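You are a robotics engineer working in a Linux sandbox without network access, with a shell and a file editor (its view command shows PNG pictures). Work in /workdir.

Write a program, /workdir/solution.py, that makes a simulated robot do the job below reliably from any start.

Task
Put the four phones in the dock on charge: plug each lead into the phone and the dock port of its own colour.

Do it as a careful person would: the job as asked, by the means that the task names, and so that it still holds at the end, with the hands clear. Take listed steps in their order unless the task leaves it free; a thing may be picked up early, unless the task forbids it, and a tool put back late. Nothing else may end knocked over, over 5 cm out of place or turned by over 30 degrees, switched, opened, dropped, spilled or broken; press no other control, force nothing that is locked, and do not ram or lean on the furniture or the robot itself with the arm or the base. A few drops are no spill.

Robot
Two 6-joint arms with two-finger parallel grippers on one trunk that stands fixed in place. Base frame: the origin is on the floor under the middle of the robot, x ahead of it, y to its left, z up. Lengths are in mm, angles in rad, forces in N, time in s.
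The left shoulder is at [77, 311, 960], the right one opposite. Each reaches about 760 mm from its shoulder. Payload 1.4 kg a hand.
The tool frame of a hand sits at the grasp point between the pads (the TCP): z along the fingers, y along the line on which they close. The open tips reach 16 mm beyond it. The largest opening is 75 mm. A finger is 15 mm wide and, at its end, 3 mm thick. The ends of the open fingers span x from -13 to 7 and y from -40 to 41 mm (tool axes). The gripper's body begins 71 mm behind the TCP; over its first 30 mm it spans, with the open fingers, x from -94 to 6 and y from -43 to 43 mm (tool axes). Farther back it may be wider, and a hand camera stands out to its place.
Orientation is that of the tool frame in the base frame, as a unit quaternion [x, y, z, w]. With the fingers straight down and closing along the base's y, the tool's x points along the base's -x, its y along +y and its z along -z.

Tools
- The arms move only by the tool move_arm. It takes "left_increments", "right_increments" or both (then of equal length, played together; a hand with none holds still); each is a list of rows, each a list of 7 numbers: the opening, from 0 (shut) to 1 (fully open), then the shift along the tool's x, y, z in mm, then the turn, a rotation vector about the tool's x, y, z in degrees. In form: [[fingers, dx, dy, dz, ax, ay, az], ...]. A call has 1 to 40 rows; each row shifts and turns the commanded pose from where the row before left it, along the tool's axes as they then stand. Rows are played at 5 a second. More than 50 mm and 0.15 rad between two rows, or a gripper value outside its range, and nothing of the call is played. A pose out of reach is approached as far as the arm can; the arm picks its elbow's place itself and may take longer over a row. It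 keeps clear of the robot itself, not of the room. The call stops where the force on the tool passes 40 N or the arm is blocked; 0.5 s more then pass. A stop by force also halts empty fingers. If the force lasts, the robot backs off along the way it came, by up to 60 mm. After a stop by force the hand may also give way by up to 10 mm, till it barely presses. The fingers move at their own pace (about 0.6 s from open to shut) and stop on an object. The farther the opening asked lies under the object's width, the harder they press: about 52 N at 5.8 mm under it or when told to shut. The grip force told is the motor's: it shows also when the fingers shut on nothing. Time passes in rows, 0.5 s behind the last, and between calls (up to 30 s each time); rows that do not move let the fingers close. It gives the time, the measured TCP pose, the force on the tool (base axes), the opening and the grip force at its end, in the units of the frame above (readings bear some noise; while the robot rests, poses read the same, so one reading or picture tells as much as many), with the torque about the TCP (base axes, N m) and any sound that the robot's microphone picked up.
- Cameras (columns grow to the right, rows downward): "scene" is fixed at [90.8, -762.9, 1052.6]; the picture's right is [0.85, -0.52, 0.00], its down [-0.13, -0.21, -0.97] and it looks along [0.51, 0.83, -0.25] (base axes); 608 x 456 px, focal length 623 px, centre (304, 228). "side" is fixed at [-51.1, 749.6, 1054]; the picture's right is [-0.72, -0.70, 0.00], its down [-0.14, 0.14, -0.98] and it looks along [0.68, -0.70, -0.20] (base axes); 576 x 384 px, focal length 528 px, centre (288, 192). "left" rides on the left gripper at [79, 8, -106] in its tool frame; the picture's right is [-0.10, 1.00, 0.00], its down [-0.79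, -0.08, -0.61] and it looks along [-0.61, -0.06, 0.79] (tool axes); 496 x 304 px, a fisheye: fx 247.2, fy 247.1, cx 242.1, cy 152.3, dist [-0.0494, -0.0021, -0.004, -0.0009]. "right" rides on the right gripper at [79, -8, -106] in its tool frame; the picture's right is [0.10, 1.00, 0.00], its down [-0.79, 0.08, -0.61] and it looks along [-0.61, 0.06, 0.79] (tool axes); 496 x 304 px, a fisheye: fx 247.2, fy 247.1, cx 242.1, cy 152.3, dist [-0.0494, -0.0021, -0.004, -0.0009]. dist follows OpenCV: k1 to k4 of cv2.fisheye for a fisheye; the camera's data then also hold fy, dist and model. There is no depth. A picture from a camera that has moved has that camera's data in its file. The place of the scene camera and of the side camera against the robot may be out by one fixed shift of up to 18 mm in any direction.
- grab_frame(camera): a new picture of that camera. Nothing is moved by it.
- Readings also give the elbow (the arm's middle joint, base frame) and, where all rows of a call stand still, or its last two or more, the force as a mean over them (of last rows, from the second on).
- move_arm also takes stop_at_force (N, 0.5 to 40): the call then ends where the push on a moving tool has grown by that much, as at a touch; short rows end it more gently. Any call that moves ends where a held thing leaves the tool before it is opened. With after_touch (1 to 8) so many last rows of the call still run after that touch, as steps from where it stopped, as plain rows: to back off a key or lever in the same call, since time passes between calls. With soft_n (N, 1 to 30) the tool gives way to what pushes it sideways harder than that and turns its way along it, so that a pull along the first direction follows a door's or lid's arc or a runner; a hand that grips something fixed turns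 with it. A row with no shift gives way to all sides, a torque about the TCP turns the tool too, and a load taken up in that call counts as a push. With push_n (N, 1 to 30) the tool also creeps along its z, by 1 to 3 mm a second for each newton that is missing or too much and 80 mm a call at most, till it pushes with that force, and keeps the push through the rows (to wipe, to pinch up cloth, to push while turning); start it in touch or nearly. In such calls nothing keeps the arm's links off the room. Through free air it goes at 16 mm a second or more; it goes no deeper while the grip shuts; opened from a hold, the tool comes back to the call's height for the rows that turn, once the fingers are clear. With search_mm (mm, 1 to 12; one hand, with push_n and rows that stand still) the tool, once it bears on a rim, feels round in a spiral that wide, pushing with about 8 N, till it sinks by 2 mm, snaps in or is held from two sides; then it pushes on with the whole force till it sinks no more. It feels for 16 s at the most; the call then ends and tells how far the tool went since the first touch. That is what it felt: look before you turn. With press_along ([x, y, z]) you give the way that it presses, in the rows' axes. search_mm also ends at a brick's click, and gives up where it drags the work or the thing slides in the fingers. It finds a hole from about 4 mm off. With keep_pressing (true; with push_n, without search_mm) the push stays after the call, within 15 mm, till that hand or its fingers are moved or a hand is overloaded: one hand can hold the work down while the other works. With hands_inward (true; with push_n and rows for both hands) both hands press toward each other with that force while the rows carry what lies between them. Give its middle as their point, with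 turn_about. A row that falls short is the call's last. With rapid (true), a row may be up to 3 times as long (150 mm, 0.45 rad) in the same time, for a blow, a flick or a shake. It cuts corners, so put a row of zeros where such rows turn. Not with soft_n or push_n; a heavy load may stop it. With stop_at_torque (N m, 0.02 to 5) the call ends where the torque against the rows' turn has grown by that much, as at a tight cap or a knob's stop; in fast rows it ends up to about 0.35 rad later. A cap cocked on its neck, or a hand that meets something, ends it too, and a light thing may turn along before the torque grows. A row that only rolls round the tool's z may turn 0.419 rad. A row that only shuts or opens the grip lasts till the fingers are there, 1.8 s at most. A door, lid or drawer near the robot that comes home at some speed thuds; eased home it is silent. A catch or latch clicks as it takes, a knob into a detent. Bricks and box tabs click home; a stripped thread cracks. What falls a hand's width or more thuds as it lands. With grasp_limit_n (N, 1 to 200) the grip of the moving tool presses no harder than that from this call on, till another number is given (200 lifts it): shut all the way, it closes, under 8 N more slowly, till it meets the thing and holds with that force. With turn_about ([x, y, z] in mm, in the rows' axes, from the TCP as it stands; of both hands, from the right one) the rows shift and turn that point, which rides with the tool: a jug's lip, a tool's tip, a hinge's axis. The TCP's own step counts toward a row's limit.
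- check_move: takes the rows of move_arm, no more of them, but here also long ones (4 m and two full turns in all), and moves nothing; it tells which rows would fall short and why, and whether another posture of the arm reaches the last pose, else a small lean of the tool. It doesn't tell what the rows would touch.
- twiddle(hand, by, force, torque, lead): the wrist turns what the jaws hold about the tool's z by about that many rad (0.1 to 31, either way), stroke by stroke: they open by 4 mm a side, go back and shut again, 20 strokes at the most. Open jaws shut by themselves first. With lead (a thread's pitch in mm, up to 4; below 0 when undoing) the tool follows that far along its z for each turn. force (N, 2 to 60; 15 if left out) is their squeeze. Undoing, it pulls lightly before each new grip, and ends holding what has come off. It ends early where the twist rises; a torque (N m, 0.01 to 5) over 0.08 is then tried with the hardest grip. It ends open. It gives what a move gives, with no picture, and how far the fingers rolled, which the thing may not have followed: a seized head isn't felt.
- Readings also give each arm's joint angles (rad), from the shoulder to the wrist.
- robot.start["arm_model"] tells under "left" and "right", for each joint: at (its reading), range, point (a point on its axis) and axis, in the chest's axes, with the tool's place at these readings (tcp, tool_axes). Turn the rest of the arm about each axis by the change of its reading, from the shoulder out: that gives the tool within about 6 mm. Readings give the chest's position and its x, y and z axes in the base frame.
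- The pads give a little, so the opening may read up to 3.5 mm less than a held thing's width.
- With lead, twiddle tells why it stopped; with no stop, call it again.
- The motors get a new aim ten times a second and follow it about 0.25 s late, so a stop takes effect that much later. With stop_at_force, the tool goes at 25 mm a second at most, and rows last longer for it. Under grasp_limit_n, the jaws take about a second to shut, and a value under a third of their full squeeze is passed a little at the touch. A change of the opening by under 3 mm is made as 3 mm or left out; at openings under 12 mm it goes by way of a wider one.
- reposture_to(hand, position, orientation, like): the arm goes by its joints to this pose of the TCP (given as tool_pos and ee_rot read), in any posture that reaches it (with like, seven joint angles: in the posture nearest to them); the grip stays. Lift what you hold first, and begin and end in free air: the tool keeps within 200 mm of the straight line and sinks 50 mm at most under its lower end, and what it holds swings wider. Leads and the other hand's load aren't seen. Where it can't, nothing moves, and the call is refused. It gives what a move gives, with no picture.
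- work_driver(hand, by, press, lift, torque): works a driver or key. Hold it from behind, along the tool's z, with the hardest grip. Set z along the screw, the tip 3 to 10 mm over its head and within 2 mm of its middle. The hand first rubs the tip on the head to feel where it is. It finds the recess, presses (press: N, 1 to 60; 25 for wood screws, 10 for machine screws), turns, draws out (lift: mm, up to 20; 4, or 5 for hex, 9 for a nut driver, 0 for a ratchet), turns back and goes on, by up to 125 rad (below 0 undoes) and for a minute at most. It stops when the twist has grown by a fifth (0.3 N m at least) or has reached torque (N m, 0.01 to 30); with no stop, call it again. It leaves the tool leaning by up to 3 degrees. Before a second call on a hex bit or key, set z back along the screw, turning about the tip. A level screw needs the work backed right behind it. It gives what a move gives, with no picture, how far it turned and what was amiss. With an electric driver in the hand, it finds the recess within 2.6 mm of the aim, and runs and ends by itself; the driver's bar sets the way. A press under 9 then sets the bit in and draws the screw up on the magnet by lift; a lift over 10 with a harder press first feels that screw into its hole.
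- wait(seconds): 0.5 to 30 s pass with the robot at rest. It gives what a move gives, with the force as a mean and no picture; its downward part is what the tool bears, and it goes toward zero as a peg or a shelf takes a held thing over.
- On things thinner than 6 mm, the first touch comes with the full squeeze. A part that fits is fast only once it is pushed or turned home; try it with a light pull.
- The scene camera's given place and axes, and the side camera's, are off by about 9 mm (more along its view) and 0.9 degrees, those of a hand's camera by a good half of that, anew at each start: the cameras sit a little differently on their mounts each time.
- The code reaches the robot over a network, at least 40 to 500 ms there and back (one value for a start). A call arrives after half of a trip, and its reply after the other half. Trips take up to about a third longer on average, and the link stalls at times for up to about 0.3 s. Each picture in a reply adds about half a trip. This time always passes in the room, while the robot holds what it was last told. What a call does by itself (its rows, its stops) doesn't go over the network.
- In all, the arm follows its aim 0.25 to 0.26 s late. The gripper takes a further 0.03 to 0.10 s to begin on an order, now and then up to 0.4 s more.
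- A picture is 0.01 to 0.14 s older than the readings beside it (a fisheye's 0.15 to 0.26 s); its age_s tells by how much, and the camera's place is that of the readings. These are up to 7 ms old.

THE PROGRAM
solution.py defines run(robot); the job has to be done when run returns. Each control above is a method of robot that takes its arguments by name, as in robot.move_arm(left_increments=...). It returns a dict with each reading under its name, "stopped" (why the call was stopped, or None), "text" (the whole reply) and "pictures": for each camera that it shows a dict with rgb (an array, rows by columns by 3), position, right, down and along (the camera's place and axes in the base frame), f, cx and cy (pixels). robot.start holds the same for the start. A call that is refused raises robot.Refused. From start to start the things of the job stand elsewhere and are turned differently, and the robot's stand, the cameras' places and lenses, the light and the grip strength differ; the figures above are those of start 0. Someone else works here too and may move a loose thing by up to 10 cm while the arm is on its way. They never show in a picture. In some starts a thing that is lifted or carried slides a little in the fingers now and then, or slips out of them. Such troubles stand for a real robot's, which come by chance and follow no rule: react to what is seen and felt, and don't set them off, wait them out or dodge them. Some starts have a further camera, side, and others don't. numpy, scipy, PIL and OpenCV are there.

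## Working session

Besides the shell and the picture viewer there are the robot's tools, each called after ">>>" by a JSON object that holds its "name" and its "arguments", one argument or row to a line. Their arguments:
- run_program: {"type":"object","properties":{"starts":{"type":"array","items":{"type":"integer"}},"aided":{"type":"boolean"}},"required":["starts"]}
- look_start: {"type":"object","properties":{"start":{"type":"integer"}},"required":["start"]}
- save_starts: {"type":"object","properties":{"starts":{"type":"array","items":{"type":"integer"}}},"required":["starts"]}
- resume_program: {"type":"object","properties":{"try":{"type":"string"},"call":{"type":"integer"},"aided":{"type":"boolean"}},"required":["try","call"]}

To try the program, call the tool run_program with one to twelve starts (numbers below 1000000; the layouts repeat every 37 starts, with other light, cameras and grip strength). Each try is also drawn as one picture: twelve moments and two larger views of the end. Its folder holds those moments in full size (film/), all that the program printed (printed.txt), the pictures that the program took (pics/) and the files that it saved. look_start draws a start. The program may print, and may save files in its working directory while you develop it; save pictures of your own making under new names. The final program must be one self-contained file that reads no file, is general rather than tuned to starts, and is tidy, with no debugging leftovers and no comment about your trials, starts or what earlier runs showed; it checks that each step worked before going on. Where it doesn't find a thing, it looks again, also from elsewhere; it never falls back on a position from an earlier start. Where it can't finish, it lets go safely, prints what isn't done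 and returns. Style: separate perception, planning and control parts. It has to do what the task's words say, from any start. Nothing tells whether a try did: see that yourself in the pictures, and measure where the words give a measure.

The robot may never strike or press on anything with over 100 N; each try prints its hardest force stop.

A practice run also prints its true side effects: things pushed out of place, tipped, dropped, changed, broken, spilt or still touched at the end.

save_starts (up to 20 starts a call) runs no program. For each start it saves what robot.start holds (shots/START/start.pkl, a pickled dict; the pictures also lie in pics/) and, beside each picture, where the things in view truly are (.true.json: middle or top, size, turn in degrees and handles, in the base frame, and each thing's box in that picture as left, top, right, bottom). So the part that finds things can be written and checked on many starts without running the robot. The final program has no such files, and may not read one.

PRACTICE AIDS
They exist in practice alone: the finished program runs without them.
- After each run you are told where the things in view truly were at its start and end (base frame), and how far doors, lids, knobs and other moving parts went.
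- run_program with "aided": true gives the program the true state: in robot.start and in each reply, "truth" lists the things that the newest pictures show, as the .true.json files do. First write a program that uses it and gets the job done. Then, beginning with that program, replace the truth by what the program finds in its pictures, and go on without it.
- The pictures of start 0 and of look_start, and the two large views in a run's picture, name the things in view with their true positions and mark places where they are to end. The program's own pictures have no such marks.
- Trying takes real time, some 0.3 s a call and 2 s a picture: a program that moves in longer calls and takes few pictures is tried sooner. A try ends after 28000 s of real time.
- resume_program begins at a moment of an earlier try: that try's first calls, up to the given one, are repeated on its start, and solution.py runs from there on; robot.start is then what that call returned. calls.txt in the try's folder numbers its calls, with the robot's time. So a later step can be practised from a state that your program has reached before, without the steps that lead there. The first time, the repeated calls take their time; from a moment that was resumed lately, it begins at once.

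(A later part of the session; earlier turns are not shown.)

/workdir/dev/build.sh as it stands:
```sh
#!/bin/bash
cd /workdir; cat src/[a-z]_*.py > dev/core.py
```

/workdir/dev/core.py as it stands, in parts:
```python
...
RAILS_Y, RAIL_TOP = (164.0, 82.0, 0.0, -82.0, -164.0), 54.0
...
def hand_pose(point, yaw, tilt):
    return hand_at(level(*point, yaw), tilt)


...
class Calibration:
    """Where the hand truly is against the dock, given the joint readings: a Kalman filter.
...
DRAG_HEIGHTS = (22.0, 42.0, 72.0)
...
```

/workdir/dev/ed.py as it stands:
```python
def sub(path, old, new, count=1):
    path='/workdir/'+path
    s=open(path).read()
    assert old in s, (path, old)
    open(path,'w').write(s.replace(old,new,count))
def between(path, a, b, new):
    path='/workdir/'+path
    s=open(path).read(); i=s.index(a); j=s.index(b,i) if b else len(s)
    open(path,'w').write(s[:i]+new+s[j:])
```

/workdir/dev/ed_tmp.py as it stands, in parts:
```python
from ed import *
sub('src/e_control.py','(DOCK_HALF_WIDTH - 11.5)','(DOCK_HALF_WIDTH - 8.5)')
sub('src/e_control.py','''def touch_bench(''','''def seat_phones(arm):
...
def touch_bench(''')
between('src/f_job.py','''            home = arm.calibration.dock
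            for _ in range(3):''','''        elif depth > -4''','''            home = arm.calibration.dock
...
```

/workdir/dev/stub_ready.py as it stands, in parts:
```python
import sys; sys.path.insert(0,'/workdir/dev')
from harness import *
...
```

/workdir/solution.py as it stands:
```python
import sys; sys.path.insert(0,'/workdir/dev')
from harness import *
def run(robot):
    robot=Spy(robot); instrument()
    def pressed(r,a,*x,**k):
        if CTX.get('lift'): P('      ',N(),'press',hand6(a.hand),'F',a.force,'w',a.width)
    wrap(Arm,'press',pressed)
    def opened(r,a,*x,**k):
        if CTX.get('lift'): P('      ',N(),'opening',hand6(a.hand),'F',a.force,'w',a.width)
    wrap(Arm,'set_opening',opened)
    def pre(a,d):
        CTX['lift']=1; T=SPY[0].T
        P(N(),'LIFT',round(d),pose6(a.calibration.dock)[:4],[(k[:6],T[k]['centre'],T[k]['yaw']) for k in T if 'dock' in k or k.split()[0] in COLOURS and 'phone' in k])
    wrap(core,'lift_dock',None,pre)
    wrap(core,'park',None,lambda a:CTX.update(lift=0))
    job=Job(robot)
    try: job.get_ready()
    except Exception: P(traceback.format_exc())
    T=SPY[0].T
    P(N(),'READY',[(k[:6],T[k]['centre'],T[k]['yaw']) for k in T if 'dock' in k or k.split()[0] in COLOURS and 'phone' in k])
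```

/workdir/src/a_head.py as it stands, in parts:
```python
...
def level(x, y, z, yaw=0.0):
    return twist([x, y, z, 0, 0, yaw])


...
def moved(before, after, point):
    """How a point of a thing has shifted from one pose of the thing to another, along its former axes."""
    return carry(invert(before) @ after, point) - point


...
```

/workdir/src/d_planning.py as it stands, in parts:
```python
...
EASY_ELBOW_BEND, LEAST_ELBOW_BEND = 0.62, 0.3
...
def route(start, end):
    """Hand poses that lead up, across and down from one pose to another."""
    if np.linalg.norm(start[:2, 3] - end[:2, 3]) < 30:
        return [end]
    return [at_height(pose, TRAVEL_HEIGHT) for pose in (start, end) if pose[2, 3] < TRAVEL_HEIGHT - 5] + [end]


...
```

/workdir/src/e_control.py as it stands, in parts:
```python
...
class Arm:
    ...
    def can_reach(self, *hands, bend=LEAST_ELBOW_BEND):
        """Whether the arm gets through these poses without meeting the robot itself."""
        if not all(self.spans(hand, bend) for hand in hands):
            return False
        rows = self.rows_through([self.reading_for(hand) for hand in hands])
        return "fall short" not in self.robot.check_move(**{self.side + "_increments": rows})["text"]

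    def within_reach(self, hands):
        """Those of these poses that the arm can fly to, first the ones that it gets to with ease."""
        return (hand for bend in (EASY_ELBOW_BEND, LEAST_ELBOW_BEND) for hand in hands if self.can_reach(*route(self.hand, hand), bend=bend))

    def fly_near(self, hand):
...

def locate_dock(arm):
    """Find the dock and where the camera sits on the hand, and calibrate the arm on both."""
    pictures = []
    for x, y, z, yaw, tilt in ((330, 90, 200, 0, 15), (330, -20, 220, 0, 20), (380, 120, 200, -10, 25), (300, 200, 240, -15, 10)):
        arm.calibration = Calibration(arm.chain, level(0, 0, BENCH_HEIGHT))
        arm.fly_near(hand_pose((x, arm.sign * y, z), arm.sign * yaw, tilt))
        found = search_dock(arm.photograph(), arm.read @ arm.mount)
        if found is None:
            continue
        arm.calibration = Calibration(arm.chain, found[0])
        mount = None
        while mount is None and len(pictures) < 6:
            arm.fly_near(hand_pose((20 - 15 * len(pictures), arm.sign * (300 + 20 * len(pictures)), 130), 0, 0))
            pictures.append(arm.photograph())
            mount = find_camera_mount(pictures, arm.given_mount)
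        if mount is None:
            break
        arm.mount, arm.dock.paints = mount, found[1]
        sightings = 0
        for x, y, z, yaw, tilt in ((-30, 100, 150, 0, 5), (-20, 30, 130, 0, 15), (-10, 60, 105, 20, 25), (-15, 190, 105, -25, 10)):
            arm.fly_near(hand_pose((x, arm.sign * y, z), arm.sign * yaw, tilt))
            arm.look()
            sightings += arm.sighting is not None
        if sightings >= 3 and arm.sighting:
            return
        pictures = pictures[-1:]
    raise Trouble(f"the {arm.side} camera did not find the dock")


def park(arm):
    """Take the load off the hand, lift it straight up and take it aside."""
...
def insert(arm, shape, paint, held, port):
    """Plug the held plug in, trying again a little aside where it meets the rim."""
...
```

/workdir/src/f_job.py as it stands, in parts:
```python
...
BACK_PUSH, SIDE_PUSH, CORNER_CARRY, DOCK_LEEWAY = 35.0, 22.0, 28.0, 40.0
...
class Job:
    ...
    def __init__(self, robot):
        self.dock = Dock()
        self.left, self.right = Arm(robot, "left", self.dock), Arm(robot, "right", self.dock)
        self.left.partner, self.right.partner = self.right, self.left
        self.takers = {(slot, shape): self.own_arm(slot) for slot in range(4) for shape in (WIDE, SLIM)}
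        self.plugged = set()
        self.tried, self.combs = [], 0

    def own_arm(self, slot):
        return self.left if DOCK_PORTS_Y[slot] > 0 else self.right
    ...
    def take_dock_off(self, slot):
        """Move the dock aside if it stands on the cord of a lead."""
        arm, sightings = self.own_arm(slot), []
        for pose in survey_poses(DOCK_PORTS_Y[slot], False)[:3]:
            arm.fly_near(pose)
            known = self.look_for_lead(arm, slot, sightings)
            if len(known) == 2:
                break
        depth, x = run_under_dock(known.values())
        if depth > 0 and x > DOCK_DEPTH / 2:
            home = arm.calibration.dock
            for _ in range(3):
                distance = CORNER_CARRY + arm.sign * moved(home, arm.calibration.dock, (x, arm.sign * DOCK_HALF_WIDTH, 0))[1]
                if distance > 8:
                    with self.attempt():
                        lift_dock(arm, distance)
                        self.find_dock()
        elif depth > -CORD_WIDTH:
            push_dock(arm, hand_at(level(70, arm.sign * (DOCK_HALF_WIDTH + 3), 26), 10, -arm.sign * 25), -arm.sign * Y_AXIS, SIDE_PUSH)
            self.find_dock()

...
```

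```bash
cd /workdir; for s in 310 311; do echo == $s; sed -E "s/array\(//g; s/\. +/ /g; s/\.,/,/g; s/\.\]/]/g; s/ +/ /g; s/\[ /[/g; s/'//g; s/\]\)/]/g; s/\.0//g" runs/083_start$s/out.txt | grep -v "frozen\|plugs\|check" | cut -c1-200; done
```

```text
== 310
 look 11 left [-26 91 146 -1 -4 0] [-3.2 -7 3.5 -0.4 0.6 0.3] (288, 0.88)
20 located left [351.1 150.5 714.4 -1 -0 0.3 0.8 -0.4 0.5 -1.4] [2.2 -0.9 -6.1]
 look 31 right [-16 -99 161 -1 -4 -1] [-15.5 1.6 -10 1.5 1.2 1.2] (291, 0.9)
40 located right [350.2 146 719.1 -2.3 -0.5 0.3 0.4 0.9 -0.8 -2.7] [-0.3 -3.5 1.9]
48 under dock [-89.9 32.6]
59 under dock [6.1 143.8]
59 LIFT 28 [350 145.7 719.2 -1.7] [(orange, [420, 22, 771], -91), (green , [422, 104, 771], -91), (chargi, [427, 145, 748], -91), (purple, [425, 186, 771], -91), (yellow, [427, 268, 771], -91)]
 68 press [140.6 -176.9 56 90.1 -17 -0 ] F [3.6 2.1 -1.6] w 17.6
 69 press [139.8 -177.9 52.2 90.1 -17 -0 ] F [3.3 1.7 -1.1] w 17.6
 70 press [139.2 -177.6 51.1 90.1 -16.9 0 ] F [4.5 3 2.6] w 17.4
 71 press [139.1 -178.1 50 90 -17 0.1] F [3.1 1.6 5.4] w 17.6
 72 opening [141.1 -177.4 50 90.1 -17 -0.4] F [-0.7 -0.4 5.1] w 5.8
 73 press [141.2 -176.7 51.1 90.1 -17 -0.5] F [-3.8 -2.1 -2 ] w 5.8
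 74 press [142.2 -176.4 53 90.2 -17.1 -0.7] F [8 3.7 -7.6] w 5.8
 75 press [142.5 -176.4 54.2 90.3 -17.1 -0.9] F [4.3 2.4 -13.8] w 5.8
 76 press [142.6 -176.7 56.7 90.3 -17.1 -0.9] F [6.1 3.4 -15.5] w 5.8
 77 press [145 -175.5 62.2 90.4 -17.1 -1.2] F [2.4 0.9 -16 ] w 5.8
 78 press [146.7 -170.3 67.2 91.1 -17.5 -1.9] F [-1.4 -2.7 -15.9] w 5.8
 79 press [147.6 -169.4 68.5 91.4 -16.7 -2.3] F [-0.7 -3 -13.9] w 5.8
 80 press [148.1 -168.2 67.7 91.4 -16.7 -2.7] F [3.4 -2.5 -14.9] w 5.8
 81 press [151.6 -165.5 69.1 92 -17.3 -3.3] F [-0.8 -7 -14.6] w 5.8
 82 press [154.3 -163.2 70.8 92.3 -16.9 -3.9] F [-3.2 -10.7 -14.8] w 5.8
 83 press [154.6 -162.6 70.4 92 -16.4 -3.8] F [0.9 -9.2 -14.4] w 5.8
 84 press [157.7 -160 71.3 92.4 -16.8 -4.6] F [-2 -12.3 -14.2] w 5.8
 85 press [158.1 -159.6 71.6 92.6 -16.4 -4.9] F [-1 -12.8 -13.1] w 5.8
 86 press [159.6 -157.2 71.9 92.6 -16.7 -5.2] F [3.7 -11.1 -12.9] w 5.8
 87 press [162.8 -153 71.9 93 -17.1 -6.1] F [10.2 -6.6 -12.8] w 5.8
 88 press [162.7 -152.7 73.3 93.2 -16.6 -6.2] F [-0.2 -14.5 -11.6] w 5.8
 89 press [163.1 -141.5 73.1 93.7 -18.4 -6.3] F [-1.5 -12.5 -14.3] w 5.8
 90 press [166 -137.3 74.4 93.7 -17.6 -7 ] F [-0.4 -14.6 -12.8] w 5.8
 92 opening [143.3 -139.4 59.9 90.1 -16.7 -0.4] F [2.9 2.9 -0.9] w 17.8
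96 lifted dock 28 [431, 163, 748]
 look 105 left [-32 93 146 0 -4 -0] [2.5 -5.7 3.2 0 1.1 -0.5] (284, 0.86)
114 located left [355.6 162.4 713 2.7 -0 0.8 0.7 -0.5 0.3 -1.3] [2 -0.8 -6.1]
 look 125 right [-19 -100 162 -1 -4 -2] [-13 -0.7 -11.9 1.6 1.1 1.4] (261, 0.8)
134 located right [350.9 153.3 721.7 1.5 -0.5 -0.2 0.5 1.7 -0.7 -3.4] [-0.2 -3.5 1.9]
136 LIFT 12 [350.9 153.3 721.7 1.5] [(orange, [430, 41, 771], -88), (green , [429, 121, 771], -88), (chargi, [431, 163, 748], -88), (purple, [426, 203, 771], -88), (yellow, [423, 285, 771], -88)]
 147 press [141.9 -176.7 57 90.4 -24 -0.3] F [-1.7 0 -0.2] w 17.4
 148 press [142.7 -176.8 54.5 90.4 -24.1 -0.4] F [-0.3 1.1 1.2] w 17.4
 149 press [140.5 -178.7 48.5 89.9 -23.9 0.5] F [3.2 2.4 1.6] w 17.4
 150 press [139.8 -179.2 47.1 89.9 -23.3 0.4] F [-4.3 -2.3 0.7] w 17.4
 151 opening [139.2 -181.3 46.2 89.7 -23.2 1 ] F [-3.9 -1.9 0.3] w 0
 152 opening [137.9 -181.1 44.2 89.7 -23.1 1.1] F [3.4 1.3 -0.7] w 17.9
152 TROUBLE in lift_dock the fingers missed the docks wall
-- recover
162 LIFT 9 [351.2 154.5 721.1 2.1] [(orange, [430, 41, 771], -88), (green , [429, 121, 771], -88), (chargi, [431, 163, 748], -88), (purple, [426, 203, 771], -88), (yellow, [423, 285, 771], -88)]
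 170 press [141.9 -176.6 57.1 89.9 -24.2 -0.1] F [3 2.2 -0.4] w 18.2
 171 press [141.7 -177.1 53.8 89.9 -24.2 -0.2] F [-3.1 -1.5 0.1] w 18.2
 172 press [139.2 -179.6 48.6 89.6 -23.8 0.5] F [2.7 2.1 -0.1] w 18.2
 173 press [138.4 -179.7 47.2 89.5 -23.6 0.9] F [-4.6 -2.4 2.3] w 18.2
 174 opening [142.1 -179 47.6 90 -24 0 ] F [4.2 3 4.8] w 5.8
 175 press [143.1 -179.8 48.7 90 -24.3 -0.3] F [-0.4 0.8 -2.1] w 5.8
 176 press [143.8 -179.3 50.2 90.1 -24.2 -0.3] F [-3.6 -1.7 -9 ] w 5.8
 177 press [143.7 -178.6 51.9 90.2 -24.4 -0.5] F [-4.8 -1.8 -14.1] w 5.8
 178 press [143.8 -178.9 54.2 90.2 -24.5 -0.4] F [2.3 1.5 -15.7] w 5.8
 179 press [143.7 -178.3 58.9 90.2 -24.5 -0.4] F [-0.4 -0.5 -16.8] w 5.8
 180 press [146.5 -172.6 65.2 90.8 -25.3 -1.1] F [-3.2 -2.7 -15.5] w 5.8
 181 press [148.4 -170.8 65.8 91 -24.2 -1.8] F [2.7 -1 -14.5] w 5.8
 182 press [148.8 -170.7 65.3 90.9 -24.1 -1.7] F [-5 -6.1 -14.4] w 5.8
 183 press [152.3 -168.6 65.8 91.3 -24.3 -2.6] F [-3.1 -6 -15.3] w 5.8
 184 press [154 -167.1 67.3 91.4 -24.3 -2.8] F [-4.1 -8.4 -13.8] w 5.6
 185 press [154.6 -166.5 65.8 91.5 -24 -3.2] F [-0.7 -6.9 -13.3] w 5.8
 186 press [156.5 -164.6 67.3 91.7 -24.1 -3.7] F [-2.1 -9.4 -14.2] w 5.6
 187 press [159.5 -162.6 68.2 91.9 -24.3 -3.9] F [-2.9 -9.8 -14 ] w 5.4
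 188 press [160.3 -161.8 68.1 92 -24.2 -4.2] F [-2.7 -10.8 -14.2] w 5.4
 !! 189 stopped in row 4 (right hand): the held thing left the tool; the commanded pose is now the measured one []
189 TROUBLE in press the right arm was held up
 190 opening [160.9 -119.1 89.7 96 -33.7 -5.9] F [-1.8 -1.2 0.3] w 17.9
-- recover
 look 200 left [-36 102 149 -6 -5 0] [6.1 2.7 -0 0.4 -0.3 5.5] (213, 0.68)
 look 205 left [-42 84 75 -3 -30 -1] [5.5 2.1 -2.8 2.3 -0.2 3.8] (222, 0.75)
 look 218 right [-60 -80 76 -5 -30 1] [18.9 2.4 -11.3 2.2 -0.1 4.9] (266, 0.85)
 look 237 left [-38 93 147 1 -5 0] [7.5 -7.2 2 -0.8 0.3 -1.1] (288, 0.87)
246 located left [369.6 165.2 713.8 7.6 0 0 1 -0.4 0.3 -1.7] [2 -0.8 -6.1]
 look 257 right [-18 -128 160 -1 -3 -1] [-12 -4.2 -9.1 1 1.8 1 ] (271, 0.86)
266 located right [370.4 160.4 719.5 6.2 -0.5 0.2 0.5 1.1 -0.7 -2.2] [-0.3 -3.4 1.2]
284 room 10
307 pushed dock [462, 175, 748]
 look 310 left [-40 74 75 3 -30 -0] [3.7 -8.1 -2.1 -1.4 0.2 -3.2] (241, 0.77)
 look 323 right [-30 -92 77 4 -30 -0] [-6.2 -10.4 2.8 -1.7 -0.1 -3.5] (227, 0.73)
 look 342 left [-38 96 147 1 -5 0] [7.2 -4 2.6 -0.4 0.3 -0.7] (298, 0.9)
351 located left [385.5 174 714.6 3.7 -0.1 0.3 0.6 -0.2 0.2 -1.7] [2 -0.9 -6.2]
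 look 362 right [-20 -131 161 0 -6 -1] [-11.8 -5.5 -9.3 1.3 1.4 -0 ] (295, 0.88)
371 located right [383.5 168.6 721.7 2.6 -0.5 0.1 0.1 1.6 -0.8 -2.6] [-0.3 -3.4 1.2]
381 room 0
381 READY [(orange, [466, 52, 771], -87), (green , [461, 133, 771], -87), (chargi, [462, 175, 748], -87), (purple, [456, 216, 771], -87), (yellow, [451, 298, 771], -87)]
== 311
 look 11 left [-26 90 152 -0 -3 2] [-3.3 -8.6 -1.6 -1.8 1.5 -0.1] (283, 0.86)
20 located left [336.7 51.3 716.3 0.5 0 0.4 0.5 1.3 0.9 -0.9] [0.3 -0.8 2.8]
 look 31 right [-16 -97 155 -1 -3 -1] [-14 2.9 -4.1 0.9 1.8 1.4] (269, 0.81)
40 located right [339.8 47.9 716.8 -0.7 -0.4 0.7 0.4 1.3 -0.5 -2.3] [1.2 -2.4 -6.9]
48 under dock [-43.1 0.6]
56 under dock [6.3 114.5]
56 LIFT 28 [339.3 48 717.1 -0.4] [(orange, [414, -75, 772], -90), (yellow, [414, 170, 771], -90), (green , [414, 6, 772], -90), (purple, [414, 88, 771], -90), (chargi, [417, 47, 749], -90)]
 68 press [141.8 -176 58.3 89.7 -10 -0.1] F [-0.4 0 0.2] w 17.6
 69 press [141.8 -175.9 54.1 89.9 -10 -0.1] F [0.1 0.3 1.1] w 17.6
 70 press [141.7 -176 53.1 89.8 -10.2 -0.3] F [-2 -0.5 7.2] w 17.6
 71 press [141.2 -176.1 52.4 89.7 -10.1 -0.2] F [0.8 0.4 9.6] w 17.6
 72 opening [141.3 -176.4 52.4 89.8 -10.1 -0.1] F [-2 -1.1 8.7] w 5.7
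 73 press [141.8 -176.4 54.3 90.1 -10.3 -0.6] F [-2.6 -1 -1.1] w 5.7
 74 press [142.7 -176.6 56 90.1 -10.3 -0.6] F [3.8 2 -8.1] w 5.7
 75 press [143.2 -176.2 57.9 90.2 -10.1 -0.9] F [8.5 2.2 -12.1] w 5.7
 76 press [143.5 -176.7 59.7 90.2 -10.1 -0.8] F [-0.8 -0.9 -16.3] w 5.7
 77 press [144.9 -176.2 62.5 90.5 -10.1 -1.1] F [-2.5 -0.7 -17.6] w 5.7
 78 press [146.1 -171.5 65.2 91.1 -10.5 -1.4] F [1.2 0.1 -16.6] w 5.9
 79 press [147 -171 65.6 91.3 -10.1 -1.7] F [3.5 -0.7 -15.7] w 5.9
 80 press [148.7 -168.3 67.3 91.5 -10 -2.3] F [-2.6 -5.5 -15.4] w 5.9
 81 press [150.8 -167 68.1 91.9 -9.8 -2.6] F [-2.9 -7.2 -14.6] w 5.9
 82 press [153.9 -164.8 68.8 92.3 -9.7 -3.2] F [-0.9 -8 -14.5] w 5.9
 83 press [155.5 -163.1 69.4 92.5 -9.5 -3.5] F [-2.6 -9.3 -13.9] w 5.9
 84 press [156.1 -162.8 70.1 92.6 -9.1 -3.5] F [-2.3 -10.3 -14.1] w 5.9
 85 press [159.1 -160.8 70.4 92.7 -9.5 -4.2] F [-0.1 -9.4 -13.9] w 5.9
 86 press [159.7 -159.4 71 92.9 -9.2 -4.3] F [-1.7 -12.5 -14.8] w 5.9
 87 press [161.6 -157.3 71.3 93.1 -9.4 -4.9] F [5 -10.7 -13.2] w 5.9
 88 press [164.6 -153.4 71.8 93.5 -9.7 -5.8] F [7.9 -7.9 -13.7] w 5.9
 89 press [164.6 -153 72.5 93.4 -9.5 -5.7] F [1.2 -11.9 -12.5] w 5.9
 90 press [165.8 -146.5 72.2 93.6 -10.5 -5.8] F [0.2 -13.1 -13.5] w 6
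 91 press [165.8 -145.4 72.3 93.5 -9.7 -6.3] F [3.2 -13.2 -12.4] w 6
 92 press [167.5 -134.7 73 93.9 -10.7 -6.8] F [0.7 -12.7 -13.6] w 5.9
 94 opening [143.5 -140 60.4 90.2 -9.5 -0.5] F [-4.9 -3 0.4] w 17.8
98 lifted dock 28 [420, 68, 749]
 look 107 left [-27 91 150 -0 -3 1] [-4.2 -7.5 -0.7 -1.2 1.8 0.2] (273, 0.83)
116 located left [341.2 65.5 718.4 4 0 0.7 -0 1.7 0.5 -0.7] [0.4 -0.9 2.8]
 look 127 right [-21 -94 156 -2 -3 -1] [-9.8 6.6 -6.1 1.4 1.7 1.8] (275, 0.8)
136 located right [340.7 62.1 714.6 2.4 -0.3 0.6 0.6 1.6 -0.2 -2 ] [1.2 -2.4 -7.5]
138 LIFT 8 [340.7 62.1 714.6 2.4] [(orange, [423, -54, 772], -87), (yellow, [410, 190, 771], -87), (green , [419, 26, 772], -87), (purple, [415, 108, 771], -87), (chargi, [420, 68, 749], -87)]
 147 press [142.2 -176.1 57.9 90 -9.9 -0 ] F [0.1 0.4 0.4] w 17.9
 148 press [142.8 -176.1 53.1 90 -9.9 -0 ] F [-8.6 -3.8 0.6] w 17.9
 149 press [143 -175.7 51.5 90.2 -10.1 0 ] F [1.5 1 4 ] w 17.9
 150 press [142.3 -175.6 51 90.2 -10.2 0.1] F [0.2 0.4 7.5] w 17.9
 151 opening [141.8 -175.3 51.3 90.1 -10.2 0.3] F [-1.9 -0.2 6.7] w 5.7
 152 press [142.4 -174.9 52.9 90.1 -10.2 0.3] F [-6.8 -3.1 -1.1] w 5.7
 153 press [143.1 -174.7 54.5 90.3 -10.1 0.2] F [-3.5 -2.6 -6.9] w 5.7
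 154 press [143.7 -175.6 56.1 90.3 -10.1 -0.1] F [5.1 2 -10.7] w 5.7
 155 press [145 -175.3 58.7 90.6 -10.1 -0.1] F [-3.3 -1.5 -16 ] w 5.7
 156 press [145.8 -174.3 61.6 90.7 -10.1 -0.5] F [5.9 3.2 -16.6] w 5.7
 157 press [148 -169 65.4 91.6 -10.5 -1.1] F [-1.8 -2.4 -15.4] w 5.9
 158 press [149.1 -168.2 65.8 91.8 -9.6 -1.6] F [-3.5 -4.3 -16.7] w 5.9
 159 press [151.9 -165.7 66.8 92.2 -9.8 -2 ] F [-3.9 -6.4 -15.9] w 5.9
 160 press [153.1 -164.8 67 92.3 -9.5 -2.2] F [1.7 -5.1 -13.9] w 5.9
 161 press [155.8 -162.4 67.4 92.6 -9.7 -2.8] F [-2.3 -8.4 -15.2] w 5.9
 162 press [158.3 -161.2 68.2 92.9 -9.4 -3.3] F [6.1 -4.9 -12.7] w 5.9
 163 press [159.6 -159.2 68.9 93.2 -9.8 -3.9] F [9.5 -5.3 -14.8] w 5.9
 164 press [161.9 -156.9 70.9 93.4 -9.8 -4.2] F [-0.5 -11.5 -13 ] w 5.9
 166 opening [143.8 -160.3 61 90.3 -9.7 -0.3] F [2.6 1.6 -0.2] w 17.7
170 lifted dock 8 [424, 70, 748]
 look 179 left [-27 93 150 -0 -3 1] [-3.5 -6.8 -1.3 -1.1 2 0.2] (258, 0.8)
188 located left [345 65.3 717.3 5.5 0 0.7 0.2 1.6 0.4 -0.5] [0.2 -0.9 2.9]
 look 199 right [-22 -97 157 -0 -3 -1] [-8.7 1.9 -6.9 1.1 2 0.2] (258, 0.77)
208 located right [344.6 62.6 715.8 4 -0.4 0.7 0.3 1.7 -0.5 -2.4] [1.2 -2.3 -7.1]
 look 247 left [-27 93 151 -0 -4 1] [-2.8 -6.7 -0.7 -1.2 1.3 0.3] (274, 0.83)
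256 located left [346 66.6 718.1 5.2 -0 0.2 0.3 1.4 0.7 -0.9] [0.3 -0.9 2.9]
 look 267 right [-30 -99 149 0 -5 0] [0 0 0 0 0 0] None
 look 270 right [-8 -31 135 0 -14 -2] [-14 0.1 -1.3 2.5 1.2 -0.4] (315, 0.87)
276 located right [346.1 63.1 716.6 3.3 -0.2 0.2 0.7 1.7 -0.1 -1.6] [1.1 -2.3 -7.1]
310 room 30
336 pushed dock [449, 75, 748]
 look 339 left [-42 72 74 4 -30 -0] [4.6 -10.1 -2.1 -2.2 0.2 -4.1] (229, 0.74)
 look 352 right [-27 -94 74 5 -30 -0] [-6.5 -11.9 4.5 -2.2 0.2 -4.2] (226, 0.74)
 look 371 left [-28 92 150 -0 -3 1] [-3.1 -7.8 -1 -1.1 1.6 -0.1] (277, 0.84)
380 located left [368.8 77.3 718.1 0.6 -0 0.2 0.5 1.4 0.6 -0.9] [0.3 -0.9 2.8]
 look 391 right [-23 -95 157 -1 -3 -1] [-8.8 5 -6.3 1.6 1.5 1.3] (271, 0.79)
400 located right [370.1 73.3 715.8 -1 -0.3 0.5 0.4 1.7 -0.3 -2 ] [1.2 -2.3 -7 ]
410 room 0
410 READY [(orange, [446, -48, 771], -90), (yellow, [446, 197, 771], -90), (green , [446, 33, 771], -90), (purple, [446, 115, 771], -90), (chargi, [449, 75, 748], -90)]
```

```bash
cd /workdir; python3 - <<'E'
import sys; sys.path.insert(0,'/workdir/dev')
from ed import sub
sub('src/f_job.py','''        self.tried, self.combs = [], 0

    def own_arm''','''        self.tried, self.combs, self.found_at = [], 0, None

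    def own_arm''')
sub('src/f_job.py','''            locate_dock(arm)
            park(arm)

''','''            locate_dock(arm)
            park(arm)
        self.found_at = level(*(self.left.calibration.state + self.right.calibration.state)[Calibration.DOCK] / 2)

''')
sub('src/f_job.py','''            home = arm.calibration.dock
            for _ in range(3):
                distance = CORNER_CARRY + arm.sign * moved(home, arm.calibration.dock, (x, arm.sign * DOCK_HALF_WIDTH, 0))[1]
                if distance > 8:''','''            home = self.found_at
            for _ in range(3):
                distance = CORNER_CARRY + arm.sign * moved(home, self.found_at, (x, arm.sign * DOCK_HALF_WIDTH, 0))[1]
                if distance > 12:''')
sub('src/e_control.py','''        return (hand for bend in (EASY_ELBOW_BEND, LEAST_ELBOW_BEND) for hand in hands if self.can_reach(*route(self.hand, hand), bend=bend))''',
'''        return (hand for bend in (EASY_ELBOW_BEND, LEAST_ELBOW_BEND) for hand in hands
                if self.can_reach(*route(self.hand, hand), bend=bend))''')
E
cat src/d_planning.py
```

```text
# ======================================================================================
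# Planning
# ======================================================================================

# The joints' friction reads as a great force in an arm that is nearly straight; it stretches so far only at need.
EASY_ELBOW_BEND, LEAST_ELBOW_BEND = 0.62, 0.3
TRAVEL_HEIGHT = 105.0
HOVER_HEIGHT = 28.0
SHOVE_HEIGHT, SLIDE_HEIGHT = 3.0, 12.0
DRAG_HEIGHTS = (22.0, 42.0, 72.0)
# The cord of a lifted plug hangs down this far behind its front. To lay it down, that point is so far short of the port and so high.
HANGING_ARM = 68.0
LAYING_CURVE = ((250, 320), (250, 295), (190, 260), (125, 205), (75, 130))
CORD_WIDTH, CORD_OPENING = 4.0, 16.0
# The fingers must lean back far enough to clear the dock's front when the plug is home.
GRIP_TILTS = {WIDE: (30, 26, 23), SLIM: (30, 24, 18, 12)}
# Other leans fit into tighter places, but serve only to shift the plug.
SHIFT_TILTS, SHIFT_ROLLS = (18, 30, 6, -8, 40), (0, 9, -9, 17, -17)
# The bench's edge runs straight across before the robot; things are set down no farther than this before the dock's middle.
BENCH_MARGIN = 78.0

# A way to go on with a lying plug: take it to plug it in, or move it by its body, by a pinch on its
# cord or by a hook in the cord's bend. It holds the hand's pose on the bench, its opening and, for a move, the poses after that.
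PLUG_IN, SHIFT, PULL, HOOK = "plug in", "shift", "pull", "hook"
Grip = namedtuple("Grip", "kind plug hand opening way", defaults=(None,))


def route(start, end):
    """Hand poses that lead up, across and down from one pose to another."""
    if np.linalg.norm(start[:2, 3] - end[:2, 3]) < 30:
        return [end]
    return [at_height(pose, TRAVEL_HEIGHT) for pose in (start, end) if pose[2, 3] < TRAVEL_HEIGHT - 5] + [end]


@functools.lru_cache(maxsize=None)
def hand_hull(opening):
    """Points on the outside of the fingers and of the camera, in the hand frame."""
    points = [(72, 0, -122) + 26 * unit(np.array(way, float)) for way in itertools.product((-1, 0, 1), repeat=3)]
    for depth in np.arange(0, 75, 3.0):
        far, thick = (np.interp(depth, -FINGER_SECTIONS[:, 0], FINGER_SECTIONS[:, k]) for k in (1, 2))
        points += [(share * far, side * (opening / 2 + out * thick), -depth) for side in (1, -1)
                   for share, out in ((0, 0), (0, 0.5), (0, 1), (0.25, 1), (0.5, 1), (0.75, 0.5), (1, 0), (0.5, 0))]
    return np.array(points)


def plug_hull(shape, pose):
    """Points on the outside of a plug."""
    body = itertools.product((-shape.length, 0), (shape.width / 2, -shape.width / 2), (shape.height / 2, -shape.height / 2))
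    tip = itertools.product((shape.tip,), (shape.width / 3, -shape.width / 3), (2, -2))
    return carry(pose, [*body, *tip])


def loaded_hull(shape, held, opening):
    """Points on the outside of the hand and of the plug in it."""
    return np.vstack([hand_hull(opening), plug_hull(shape, held)])


def sweep(hands, points):
    """Where points of the hand get to on a way through these poses."""
    moves = [(start, untwist(invert(start) @ end)) for start, end in zip(hands, hands[1:])]
    return np.vstack([carry(start @ twist(share * move), points) for start, move in moves for share in np.linspace(0, 1, 20)])


def clearance(points, boxes):
    """The least distance of points from boxes and from the room under them."""
    gaps = [np.maximum(0, np.maximum(np.r_[low[:2], -np.inf] - points, points - high)) for low, high in boxes]
    return min((np.linalg.norm(gap, axis=-1).min() for gap in gaps), default=np.inf)


def is_crowded(bench, paint, site, width, opening):
    """Whether other cord lies where the fingers come down and close on a thing of this width."""
    zone = np.array([[x, side * y, 0] for x in range(-3, 13, 2) for y in np.arange(width / 2, opening / 2 + 4) for side in (1, -1)])
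    shown = bench.at(carry(site, zone))
    shown[np.abs(zone[:, 1]) < width / 2 + 5, paint] = 0
    return (shown * (shown > 0.2)).sum(axis=1).mean() > 0.03


def touches_other_lead(plug):
    """Whether another lead shows close around a plug, which may then lie askew on that cord."""
    _, length, width, _, tip = plug.shape
    around = list(itertools.product(np.arange(-length - 6, tip + 7), np.arange(-width / 2 - 6, width / 2 + 7), [0]))
    shown = np.delete(plug.bench.at(carry(plug.pose, around)), plug.paint, axis=1)
    return shown[shown > 0.2].sum() > 15


def grip_site(pose, shape):
    """Where the fingertips' corner takes a plug: low, just ahead of its rear."""
    return flat(pose @ level(4 - shape.length, 0, 0), pose[2, 3] - shape.height / 2)


def holding(shape, tilt):
    """The pose of a plug in a hand that took it as planned."""
    return invert(hand_at(grip_site(np.eye(4), shape), tilt))


def before_port(port, shape, gap):
    """The pose of a plug whose tip is this far from its port."""
    return shifted(port, (-shape.tip - gap, 0, 0))


def port_approach(shape, port, tilt, gap):
    """The pose of a hand that holds a plug as planned, this far before its port."""
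    return before_port(port, shape, gap) @ invert(holding(shape, tilt))


def serves(arm, shape, port):
    """Whether an arm reaches far enough to push a plug home."""
    return arm.spans(shifted(port @ invert(holding(shape, GRIP_TILTS[shape][0])), 5 * X_AXIS))


def plan_room(arms):
    """How far the dock has to go back for the hands to fit between it and the robot; arms are given by slot."""
    fitting = {}
    for distance in (0, 10, 20, 30):
        hands = [(arm, port_approach(WIDE, port_pose(slot, WIDE), GRIP_TILTS[WIDE][0], gap - distance))
                 for slot, arm in enumerate(arms) for gap in (5, 16)]
        fitting[distance] = sum(arm.can_reach(*route(arm.hand, hand)) for arm, hand in hands)
        if fitting[distance] == len(hands):
            break
    return max(fitting, key=fitting.get)


def plan_grip(arm, plug, port, fussy):
    """A grip on a lying plug that serves to plug it into its port, or None."""
    if fussy and touches_other_lead(plug):
        return None
    site = flat(grip_site(plug.pose, plug.shape))
    openings = [opening for opening in (plug.shape.width + 14, plug.shape.width + 9)
                if not (fussy and is_crowded(plug.bench, plug.paint, site, plug.shape.width, opening))]
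    for gap, tilt in itertools.product((10, 4), GRIP_TILTS[plug.shape]):
        hand = hand_at(site, tilt)
        fitting = [opening for opening in openings if clearance(carry(hand, hand_hull(opening)), arm.dock.boxes()) > 2.5]
        if fitting and arm.spans(port @ invert(holding(plug.shape, tilt))) \
                and arm.can_reach(*route(arm.hand, hand), *route(hand, port_approach(plug.shape, port, tilt, gap))):
            return Grip(PLUG_IN, plug, hand, fitting[0])
    return None


def follow_plug(arm, grip, plug):
    """The same grip on its plug as that is seen now; None if the plug is far from where the grip was planned."""
    if plug is None or apart(plug.pose, grip.plug.pose) > 10 or abs(heading(invert(plug.pose) @ grip.plug.pose)) > 15:
        return None
    hand = flat(plug.pose) @ invert(flat(grip.plug.pose)) @ grip.hand
    if clearance(carry(hand, hand_hull(grip.opening)), arm.dock.boxes()) < 1 or not arm.can_reach(hand):
        return None
    return grip._replace(plug=plug, hand=hand)


def tight_hands(arm, plug, sites, width, opening, fussy):
    """A few hand poses on the bench, at these sites, that keep clear of the dock; the roomy and plain ones first."""
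    hull, options = hand_hull(opening), []
    for index, site in enumerate(sites):
        if fussy and is_crowded(plug.bench, plug.paint, site, width, opening):
            continue
        for tilt, roll in itertools.product(SHIFT_TILTS, SHIFT_ROLLS):
            hand = hand_at(site, tilt, roll)
            hand = shifted(hand, -carry(hand, hull)[:, 2].min() * Z_AXIS)
            room = clearance(carry(hand, hull), arm.dock.boxes())
            if room > 2.5:
                options.append((index / len(sites) + abs(roll) / 9 + (tilt > 30) - min(room, 6.5) / 2, hand))
    hands = (hand for _, hand in sorted(options, key=lambda option: option[0]) if arm.spans(shifted(hand, 10 * X_AXIS)))
    return itertools.islice((hand for hand in itertools.islice(hands, 25) if arm.can_reach(*route(arm.hand, hand))), 3)


def retaking(shape, spot):
    return spot @ invert(holding(shape, GRIP_TILTS[shape][1]))


def is_over_bench(arm, hand):
    return (arm.calibration.dock[:3, :3] @ hand[:3, 3])[0] > -BENCH_MARGIN


def is_easy(arm, shape, spot):
    """Whether a plug that lies here can be taken for plugging in with room and reach to spare."""
    hand = retaking(shape, spot)
    return is_over_bench(arm, hand) and clearance(carry(hand, hand_hull(shape.width + 9)), arm.dock.boxes()) > 8 \
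        and arm.spans(shifted(hand, 25 * X_AXIS))


def low_way(arm, hand, end, hull, heights):
    """Hand poses that lead past the dock to an end pose, at the first of these heights that serves; or None."""
    boxes = arm.dock.boxes()
    margin = min(2, clearance(carry(hand, hull), boxes) - 0.5)
    step = end[:3, 3] - hand[:3, 3]
    for height, turns in itertools.product(heights, ([], [shifted(hand, min(0, step[0]) * X_AXIS)], [shifted(hand, step * Y_AXIS)])):
        way = [at_height(pose, end[2, 3] + height) for pose in (hand, *turns, end)] + [end]
        if clearance(sweep([hand] + way, hull), boxes) > margin:
            return way if arm.can_reach(*way) else None
    return None


def way_to_spot(arm, taker, shape, hand, end, spot, hull, heights):
    """A low way to an end pose; None unless the plug is then easy for the taker to take at its spot."""
    way = is_over_bench(arm, end) and is_easy(taker, shape, spot) and low_way(arm, hand, end, hull, heights)
    return way if way and (taker is not arm or arm.can_reach(*way, shifted(retaking(shape, spot), -8 * X_AXIS))) else None


def free_steps(plug, others, fussy):
    """Shifts along the bench, the shortest first, that take a plug neither across nor onto its
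    lead's other end and, if fussy, not onto other leads."""
    zone = carry(plug.pose, [[x, y, 0] for x in range(-30, 10, 3) for y in range(-18, 19, 3)])
    strands = np.array([carry(other.pose, -x * X_AXIS) for other in others for x in range(-10, 130, 5)]).reshape(-1, 1, 3)
    steps = [np.array([x, y, 0.0]) for x in range(-195, 31, 15) for y in range(-90, 91, 15) if np.hypot(x, y) > 20]
    for step in sorted(steps, key=np.linalg.norm):
        covered = np.vstack([zone + step, middle_of(plug) + np.outer(np.linspace(0, 1, 40), step)])
        if np.all(np.linalg.norm((strands - covered)[..., :2], axis=-1) > 4) \
                and not (fussy and np.delete(plug.bench.at(zone + step), plug.paint, axis=1).sum(axis=1).mean() > 0.02):
            yield step


def plan_shift(arm, taker, plug, others, fussy):
    """A grip on a plug's body, from either end, and a way to a spot where it is easier to take; or None.

    A plug that lies too near the dock is shoved away from it so low that the fingers push its neighbours aside.
    """
    shape, opening = plug.shape, plug.shape.width + 9
    lying = flat(plug.pose, shape.height / 2)
    sites = [flat(lying @ level(x, 0, 0, turn)) for x, turn in ((4 - shape.length, 0), (-12, 0), (-4, 180), (12 - shape.length, 180))]
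    shoves = [] if is_easy(arm, shape, lying) else [(x, y * np.sign(lying[1, 3]), 0) for x in (0, -20, -40) for y in range(10, 36, 5)]
    steps = [(step, SHOVE_HEIGHT) for step in shoves] + [(step, SLIDE_HEIGHT) for step in free_steps(plug, others, fussy)]
    for hand in tight_hands(arm, plug, sites, shape.width, opening, fussy):
        held = invert(hand) @ lying
        for limit, (step, height) in itertools.product((55, 25), steps):
            spot = level(*lying[:3, 3] + step, np.clip(heading(lying), -limit, limit))
            way = way_to_spot(arm, taker, shape, hand, spot @ invert(held), spot, loaded_hull(shape, held, opening), [height])
            if way:
                return Grip(SHIFT, plug, hand, opening, way)
    return None


def plan_draw(arm, taker, plug, others, fussy, kind):
    """A pinch on a plug's cord or a hook in its bend, and a way that draws the plug to where it is easier to take; or None."""
    lying = flat(plug.pose, plug.shape.height / 2)
    cord = plug.bench.follow_cord(plug.paint, plug.pose, plug.shape)
    if kind == PULL:
        sites = [site for site in cord[2:18:2] if abs(heading(invert(lying) @ site)) < 40]
        width, opening, height, slack = CORD_WIDTH, CORD_OPENING, SLIDE_HEIGHT, 20
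    else:
        sites, width, opening, height, slack = hook_sites(arm, lying, cord), 0, 0, 0, 35
    steps = [step for step in free_steps(plug, others, fussy) if unit(step) @ lying[:3, 0] < -0.65]
    for hand in tight_hands(arm, plug, sites, width, opening, fussy):
        for step in steps:
            end = shifted(hand, step + slack * unit(step))
            way = way_to_spot(arm, taker, plug.shape, hand, end, shifted(lying, step), hand_hull(opening), [height])
            if way:
                return Grip(kind, plug, hand, opening, way)
    return None


def hook_sites(arm, lying, cord):
    """Sites just inside the bend of the cord that leads from a lying plug; none if it does not turn back."""
    points = carry(invert(lying), [site[:3, 3] for site in cord])
    bend = points[points[:, 0] < points[:, 0].min() + 6]
    if points[-1, 0] < bend[:, 0].max() + 10:
        return []
    inside = carry(lying, bend.mean(axis=0) + 14 * X_AXIS)
    return [level(*inside[:2], 0, yaw) for yaw in (heading(lying), bearing(arm.shoulder, inside))]


def plan_lift(arm, plug):
    """A pinch on the bend of a lead, and a way that lifts all of it off the bench and lays it down farther out; or None."""
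    ahead = flat(plug.pose)[:3, 0]
    bend = min(plug.bench.follow_cord(plug.paint, plug.pose, plug.shape), key=lambda site: site[:3, 3] @ ahead)
    for hand in tight_hands(arm, plug, [bend, bend @ level(0, 0, 0, 180)], CORD_WIDTH, CORD_OPENING, False):
        rise = [shifted(hand, along * ahead + height * Z_AXIS) for along, height in ((0, 0), (15, 60), (65, 140), (125, 200))]
        for back, out in ((40, 120), (0, 120), (0, 90)):
            step = (-back, arm.sign * out, 0) @ arm.calibration.dock[:3, :3]
            way = rise[1:] + [shifted(pose, step) for pose in reversed(rise)]
            if (not back or is_over_bench(arm, way[-1])) and arm.can_reach(*route(arm.hand, hand), *way):
                return Grip(PULL, plug, hand, CORD_OPENING, way)
    return None


def run_under_dock(plugs):
    """How far under the dock's side the cords behind these lying plugs run, at the most, and at which x.

    The dock hides what it stands on, so the cords are first taken to lie as they usually do, and only then as they show.
    """
    usual = [carry(plug.pose, (-length, side * np.interp(length, *CORD_BULGE), 0))
             for plug in plugs for length in range(26, 146, 4) for side in (1, -1)]
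    shown = [site[:3, 3] for plug in plugs for site in plug.bench.follow_cord(plug.paint, plug.pose, plug.shape)]
    depths = [max(((DOCK_HALF_WIDTH - abs(y), x) for x, y, _ in strands if 0 < x < DOCK_DEPTH), default=(-np.inf, 0))
              for strands in (usual, shown)]
    return depths[0] if depths[0][0] > -CORD_WIDTH else max(depths)


def plan_comb(arm, slot, shape):
    """Hand poses that run shut fingers along the cord of a plugged plug, so that the lead's
    other end comes out beside the dock; or None."""
    port_y = port_pose(slot, shape)[1, 3]
    side = np.sign(port_y)
    boxes = DOCK_BOXES + arm.dock.plug_boxes(cord=4) + arm.dock.plug_boxes(cord=45, but=(slot, shape))
    for x, tilt in itertools.product((-46, -52, -58, -64), (30, 23)):
        way = [hand_pose(point, 0, tilt) for point in
               ((x, port_y - side * 30, 0), (x, side * (DOCK_HALF_WIDTH + 35), 0), (20, port_y + side * 300, 0))]
        if clearance(sweep(way, hand_hull(0)), boxes) > 3 and arm.can_reach(*route(arm.hand, way[0]), *way[1:]):
            return way
    return None


def plan_rest(arm, shape, held, port, tethered):
    """Hand poses that lay the held plug down where it is easy to take again, or else close by.

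    Its cord is to lie slack along the dock's front: one that hangs over the bench's edge would tip the plug.
    """
    hand, hull, side = arm.hand, loaded_hull(shape, held, shape.width + 10), np.sign(port[1, 3])
    steps = sorted(itertools.product((0, -15, -30), side * np.arange(-45, 241, 15)), key=np.linalg.norm)
    spots = [shifted(at_height(hand @ held, shape.height / 2), (x, y, 0)) for x, y in steps]
    if hand[0, 3] < 20 and abs(hand[1, 3]) < DOCK_HALF_WIDTH + 60:
        places = [(x, y, np.sign(y) * yaw) for y in (90, 120, 150, -90) for x in (-50, -38, -20, 0) for yaw in (55, 70)]
        if not tethered:
            places[:0] = itertools.product((-50, -60, -70), (0, 30), (-105, -90))
        spots[:0] = [level(x, port[1, 3] + side * y, shape.height / 2, side * yaw) for x, y, yaw in places]
    ways = (way_to_spot(arm, arm, shape, hand, at_height(spot @ invert(held), 0), spot, hull,
                        (max(hand[2, 3], SLIDE_HEIGHT), DRAG_HEIGHTS[-1])) for spot in spots)
    return next(filter(None, ways), [at_height(hand, SLIDE_HEIGHT), at_height(hand, 0)])


def port_views(sign, port_y):
    """Hand poses from which the camera looks steeply down on a plugged plug."""
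    return [hand_pose((x, port_y + sign * y, z), 0, tilt) for x, y, z, tilt in ((-10, 0, 115, -15), (-10, 30, 115, -5), (-20, -20, 130, -15))]


def survey_poses(port_y, tethered):
    """Hand poses from which to look for a lead, the likeliest first."""
    sign = np.sign(port_y)
    front = [(-20, port_y + sign * 30, 140, -15), (-20, sign * 240, 140, -15), (-70, port_y - sign * 40, 170, -15)]
    side = [(35, sign * 280, 150, 0), (110, sign * 235, 150, 10), (110, sign * 340, 150, 10), (0, sign * 400, 170, -10),
            (190, sign * 190, 150, 20), (190, sign * 300, 170, 20), (110, sign * 440, 170, 10)]
    near = [(-100, sign * 300, 150, 0), (-120, port_y, 150, 0), (-90, sign * 430, 170, 0)]
    views = front + side + near[:2] if tethered else side[:3] + front[:2] + near[:1] + side[3:] + near[1:]
    return [hand_pose((x, y, z), 0, tilt) for x, y, z, tilt in views]


def drag_way(pose, goal, sign, height, yaw, swing):
    """Poses of a plug, low over the bench, from where it lay around the dock's corner to a goal.

    Swinging wide of the corner keeps the lead's other plug clear of it.
    """
    way = [at_height(pose, height)]
    lane = sign * (DOCK_HALF_WIDTH + 65)
    x, y = pose[:2, 3]
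    if x > -5:
        way += [level(min(x, max(x - 30, DOCK_DEPTH + 40)), sign * max(sign * y, sign * lane), height, yaw),
                level(goal[0, 3] - swing, lane, height, yaw / 2), level(goal[0, 3] - swing, goal[1, 3], height)]
    return way + [at_height(goal, height), goal]


def hanging_way(arm, plug, held, port):
    """Poses of a held plug that lift its whole lead off the bench and lay it down straight along
    the dock's front, towards a port; or None."""
    side = np.sign(port[1, 3])
    slant = min(15, bearing((abs(port[1, 3]), 0), (DOCK_HALF_WIDTH, 20)))
    lane = level(-40, port[1, 3], 0, -side * (90 + slant))
    way = [at_height(plug, LAYING_CURVE[-1][1])]
    for short, height in LAYING_CURVE:
        # High up, the wrist has to turn less and to lean back.
        poses = (frame(origin=carry(lane, (-short, 0, height))) @ twist([0, 0, 0, 0, -lean, 0])
                 @ level(0, 0, 0, heading(lane) + side * turn) @ level(HANGING_ARM, 0, 0)
                 for turn, lean in sorted(itertools.product(range(0, 46, 5), repeat=2), key=sum))
        way.append(next((pose for pose in poses if arm.spans(shifted(pose @ invert(held), 15 * Z_AXIS), EASY_ELBOW_BEND)), None))
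    return way if all(pose is not None for pose in way) else None


def plan_carry(arm, shape, held, port, tethered):
    """Hand poses that bring the held plug near its port, to where the plain front of the dock is
    behind it as the camera sees it.

    A lead that is still loose hangs from the hand, or else is dragged low. A tethered plug goes high over the other leads.
    """
    hull, plug, side = loaded_hull(shape, held, shape.width), arm.hand @ held, np.sign(port[1, 3])
    asides = ([(0, side * y, 0) for y in (41, -41)] if shape is WIDE else [(0, 0, -18)]) + [(0, 0, 55)]
    yaws, swings = (np.clip(heading(plug), -30, 30), 0), (30, 15, 0) if plug[0, 3] > -5 else (0,)
    stops = {(aside, gap): shifted(before_port(port, shape, gap), aside) for aside in asides for gap in (14, 9, 5)}
    laying, heights = (None, DRAG_HEIGHTS[::-1]) if tethered else (hanging_way(arm, plug, held, port), DRAG_HEIGHTS)
    hanging_ways = (laying + [level(*stop[:2, 3], max(stop[2, 3], DRAG_HEIGHTS[-1]), -side * 30), stop] for stop in stops.values() if laying)
    drag_ways = (drag_way(plug, stops[aside, gap], side, height, yaw, swing)
                 for aside, height, gap, yaw, swing in itertools.product(asides, heights, (14, 9, 5), yaws, swings))
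    for poses in itertools.chain(hanging_ways, drag_ways):
        way = [pose @ invert(held) for pose in poses]
        onward = way + [before_port(port, shape, 5) @ invert(held)]
        if clearance(sweep(onward, hull), arm.dock.boxes()) > 2 and clearance(sweep(way, hull), arm.dock.plug_boxes(cord=45)) > 7 \
                and arm.can_reach(*onward):
            return way
    raise Trouble("there is no way to the port")


def can_plug_in(arm, shape, held, port):
    """Whether the hand can bring a plug home as it holds it."""
    way = [before_port(port, shape, 5) @ invert(held), port @ invert(held)]
    return clearance(carry(way[1], hand_hull(shape.width)), DOCK_BOXES) > 0 and arm.can_reach(*way)


def hold_poses(arm, port_y):
    """Hand poses that press a rail of the dock down without being in the other hand's way."""
    poses = []
    for y in sorted((y for y in RAILS_Y if arm.sign * (y - port_y) > 120), key=lambda y: abs(abs(y - port_y) - 170)):
        yaw = bearing(arm.shoulder, (70, y))
        poses += [hand_pose((x, y, RAIL_TOP), turn, tilt) for x, turn, tilt in ((70, 0, 10), (70, yaw, 22), (50, yaw, 35), (40, yaw, 45))]
    return poses
```

```bash
cd /workdir; python3 - <<'E'
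import sys; sys.path.insert(0,'/workdir/dev')
from ed import sub
sub('src/d_planning.py','''    return [hand_pose((x, port_y + sign * y, z), 0, tilt) for x, y, z, tilt in ((-10, 0, 115, -15), (-10, 30, 115, -5), (-20, -20, 130, -15))]''',
'''    views = ((-10, 0, 115, -15), (-10, 30, 115, -5), (-20, -20, 130, -15))
    return [hand_pose((x, port_y + sign * y, z), 0, tilt) for x, y, z, tilt in views]''')
sub('src/d_planning.py','''    hanging_ways = (laying + [level(*stop[:2, 3], max(stop[2, 3], DRAG_HEIGHTS[-1]), -side * 30), stop] for stop in stops.values() if laying)''',
'''    hanging_ways = (laying + [level(*stop[:2, 3], max(stop[2, 3], DRAG_HEIGHTS[-1]), -side * 30), stop]
                    for stop in stops.values() if laying)''')
sub('src/d_planning.py','''        poses += [hand_pose((x, y, RAIL_TOP), turn, tilt) for x, turn, tilt in ((70, 0, 10), (70, yaw, 22), (50, yaw, 35), (40, yaw, 45))]''',
'''        stances = ((70, 0, 10), (70, yaw, 22), (50, yaw, 35), (40, yaw, 45))
        poses += [hand_pose((x, y, RAIL_TOP), turn, tilt) for x, turn, tilt in stances]''')
E
bash dev/build.sh; cp dev/core.py solution.py; python3 -c "import solution; print('ok')"; cp -r src bak/src_084
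```

```text
ok
```

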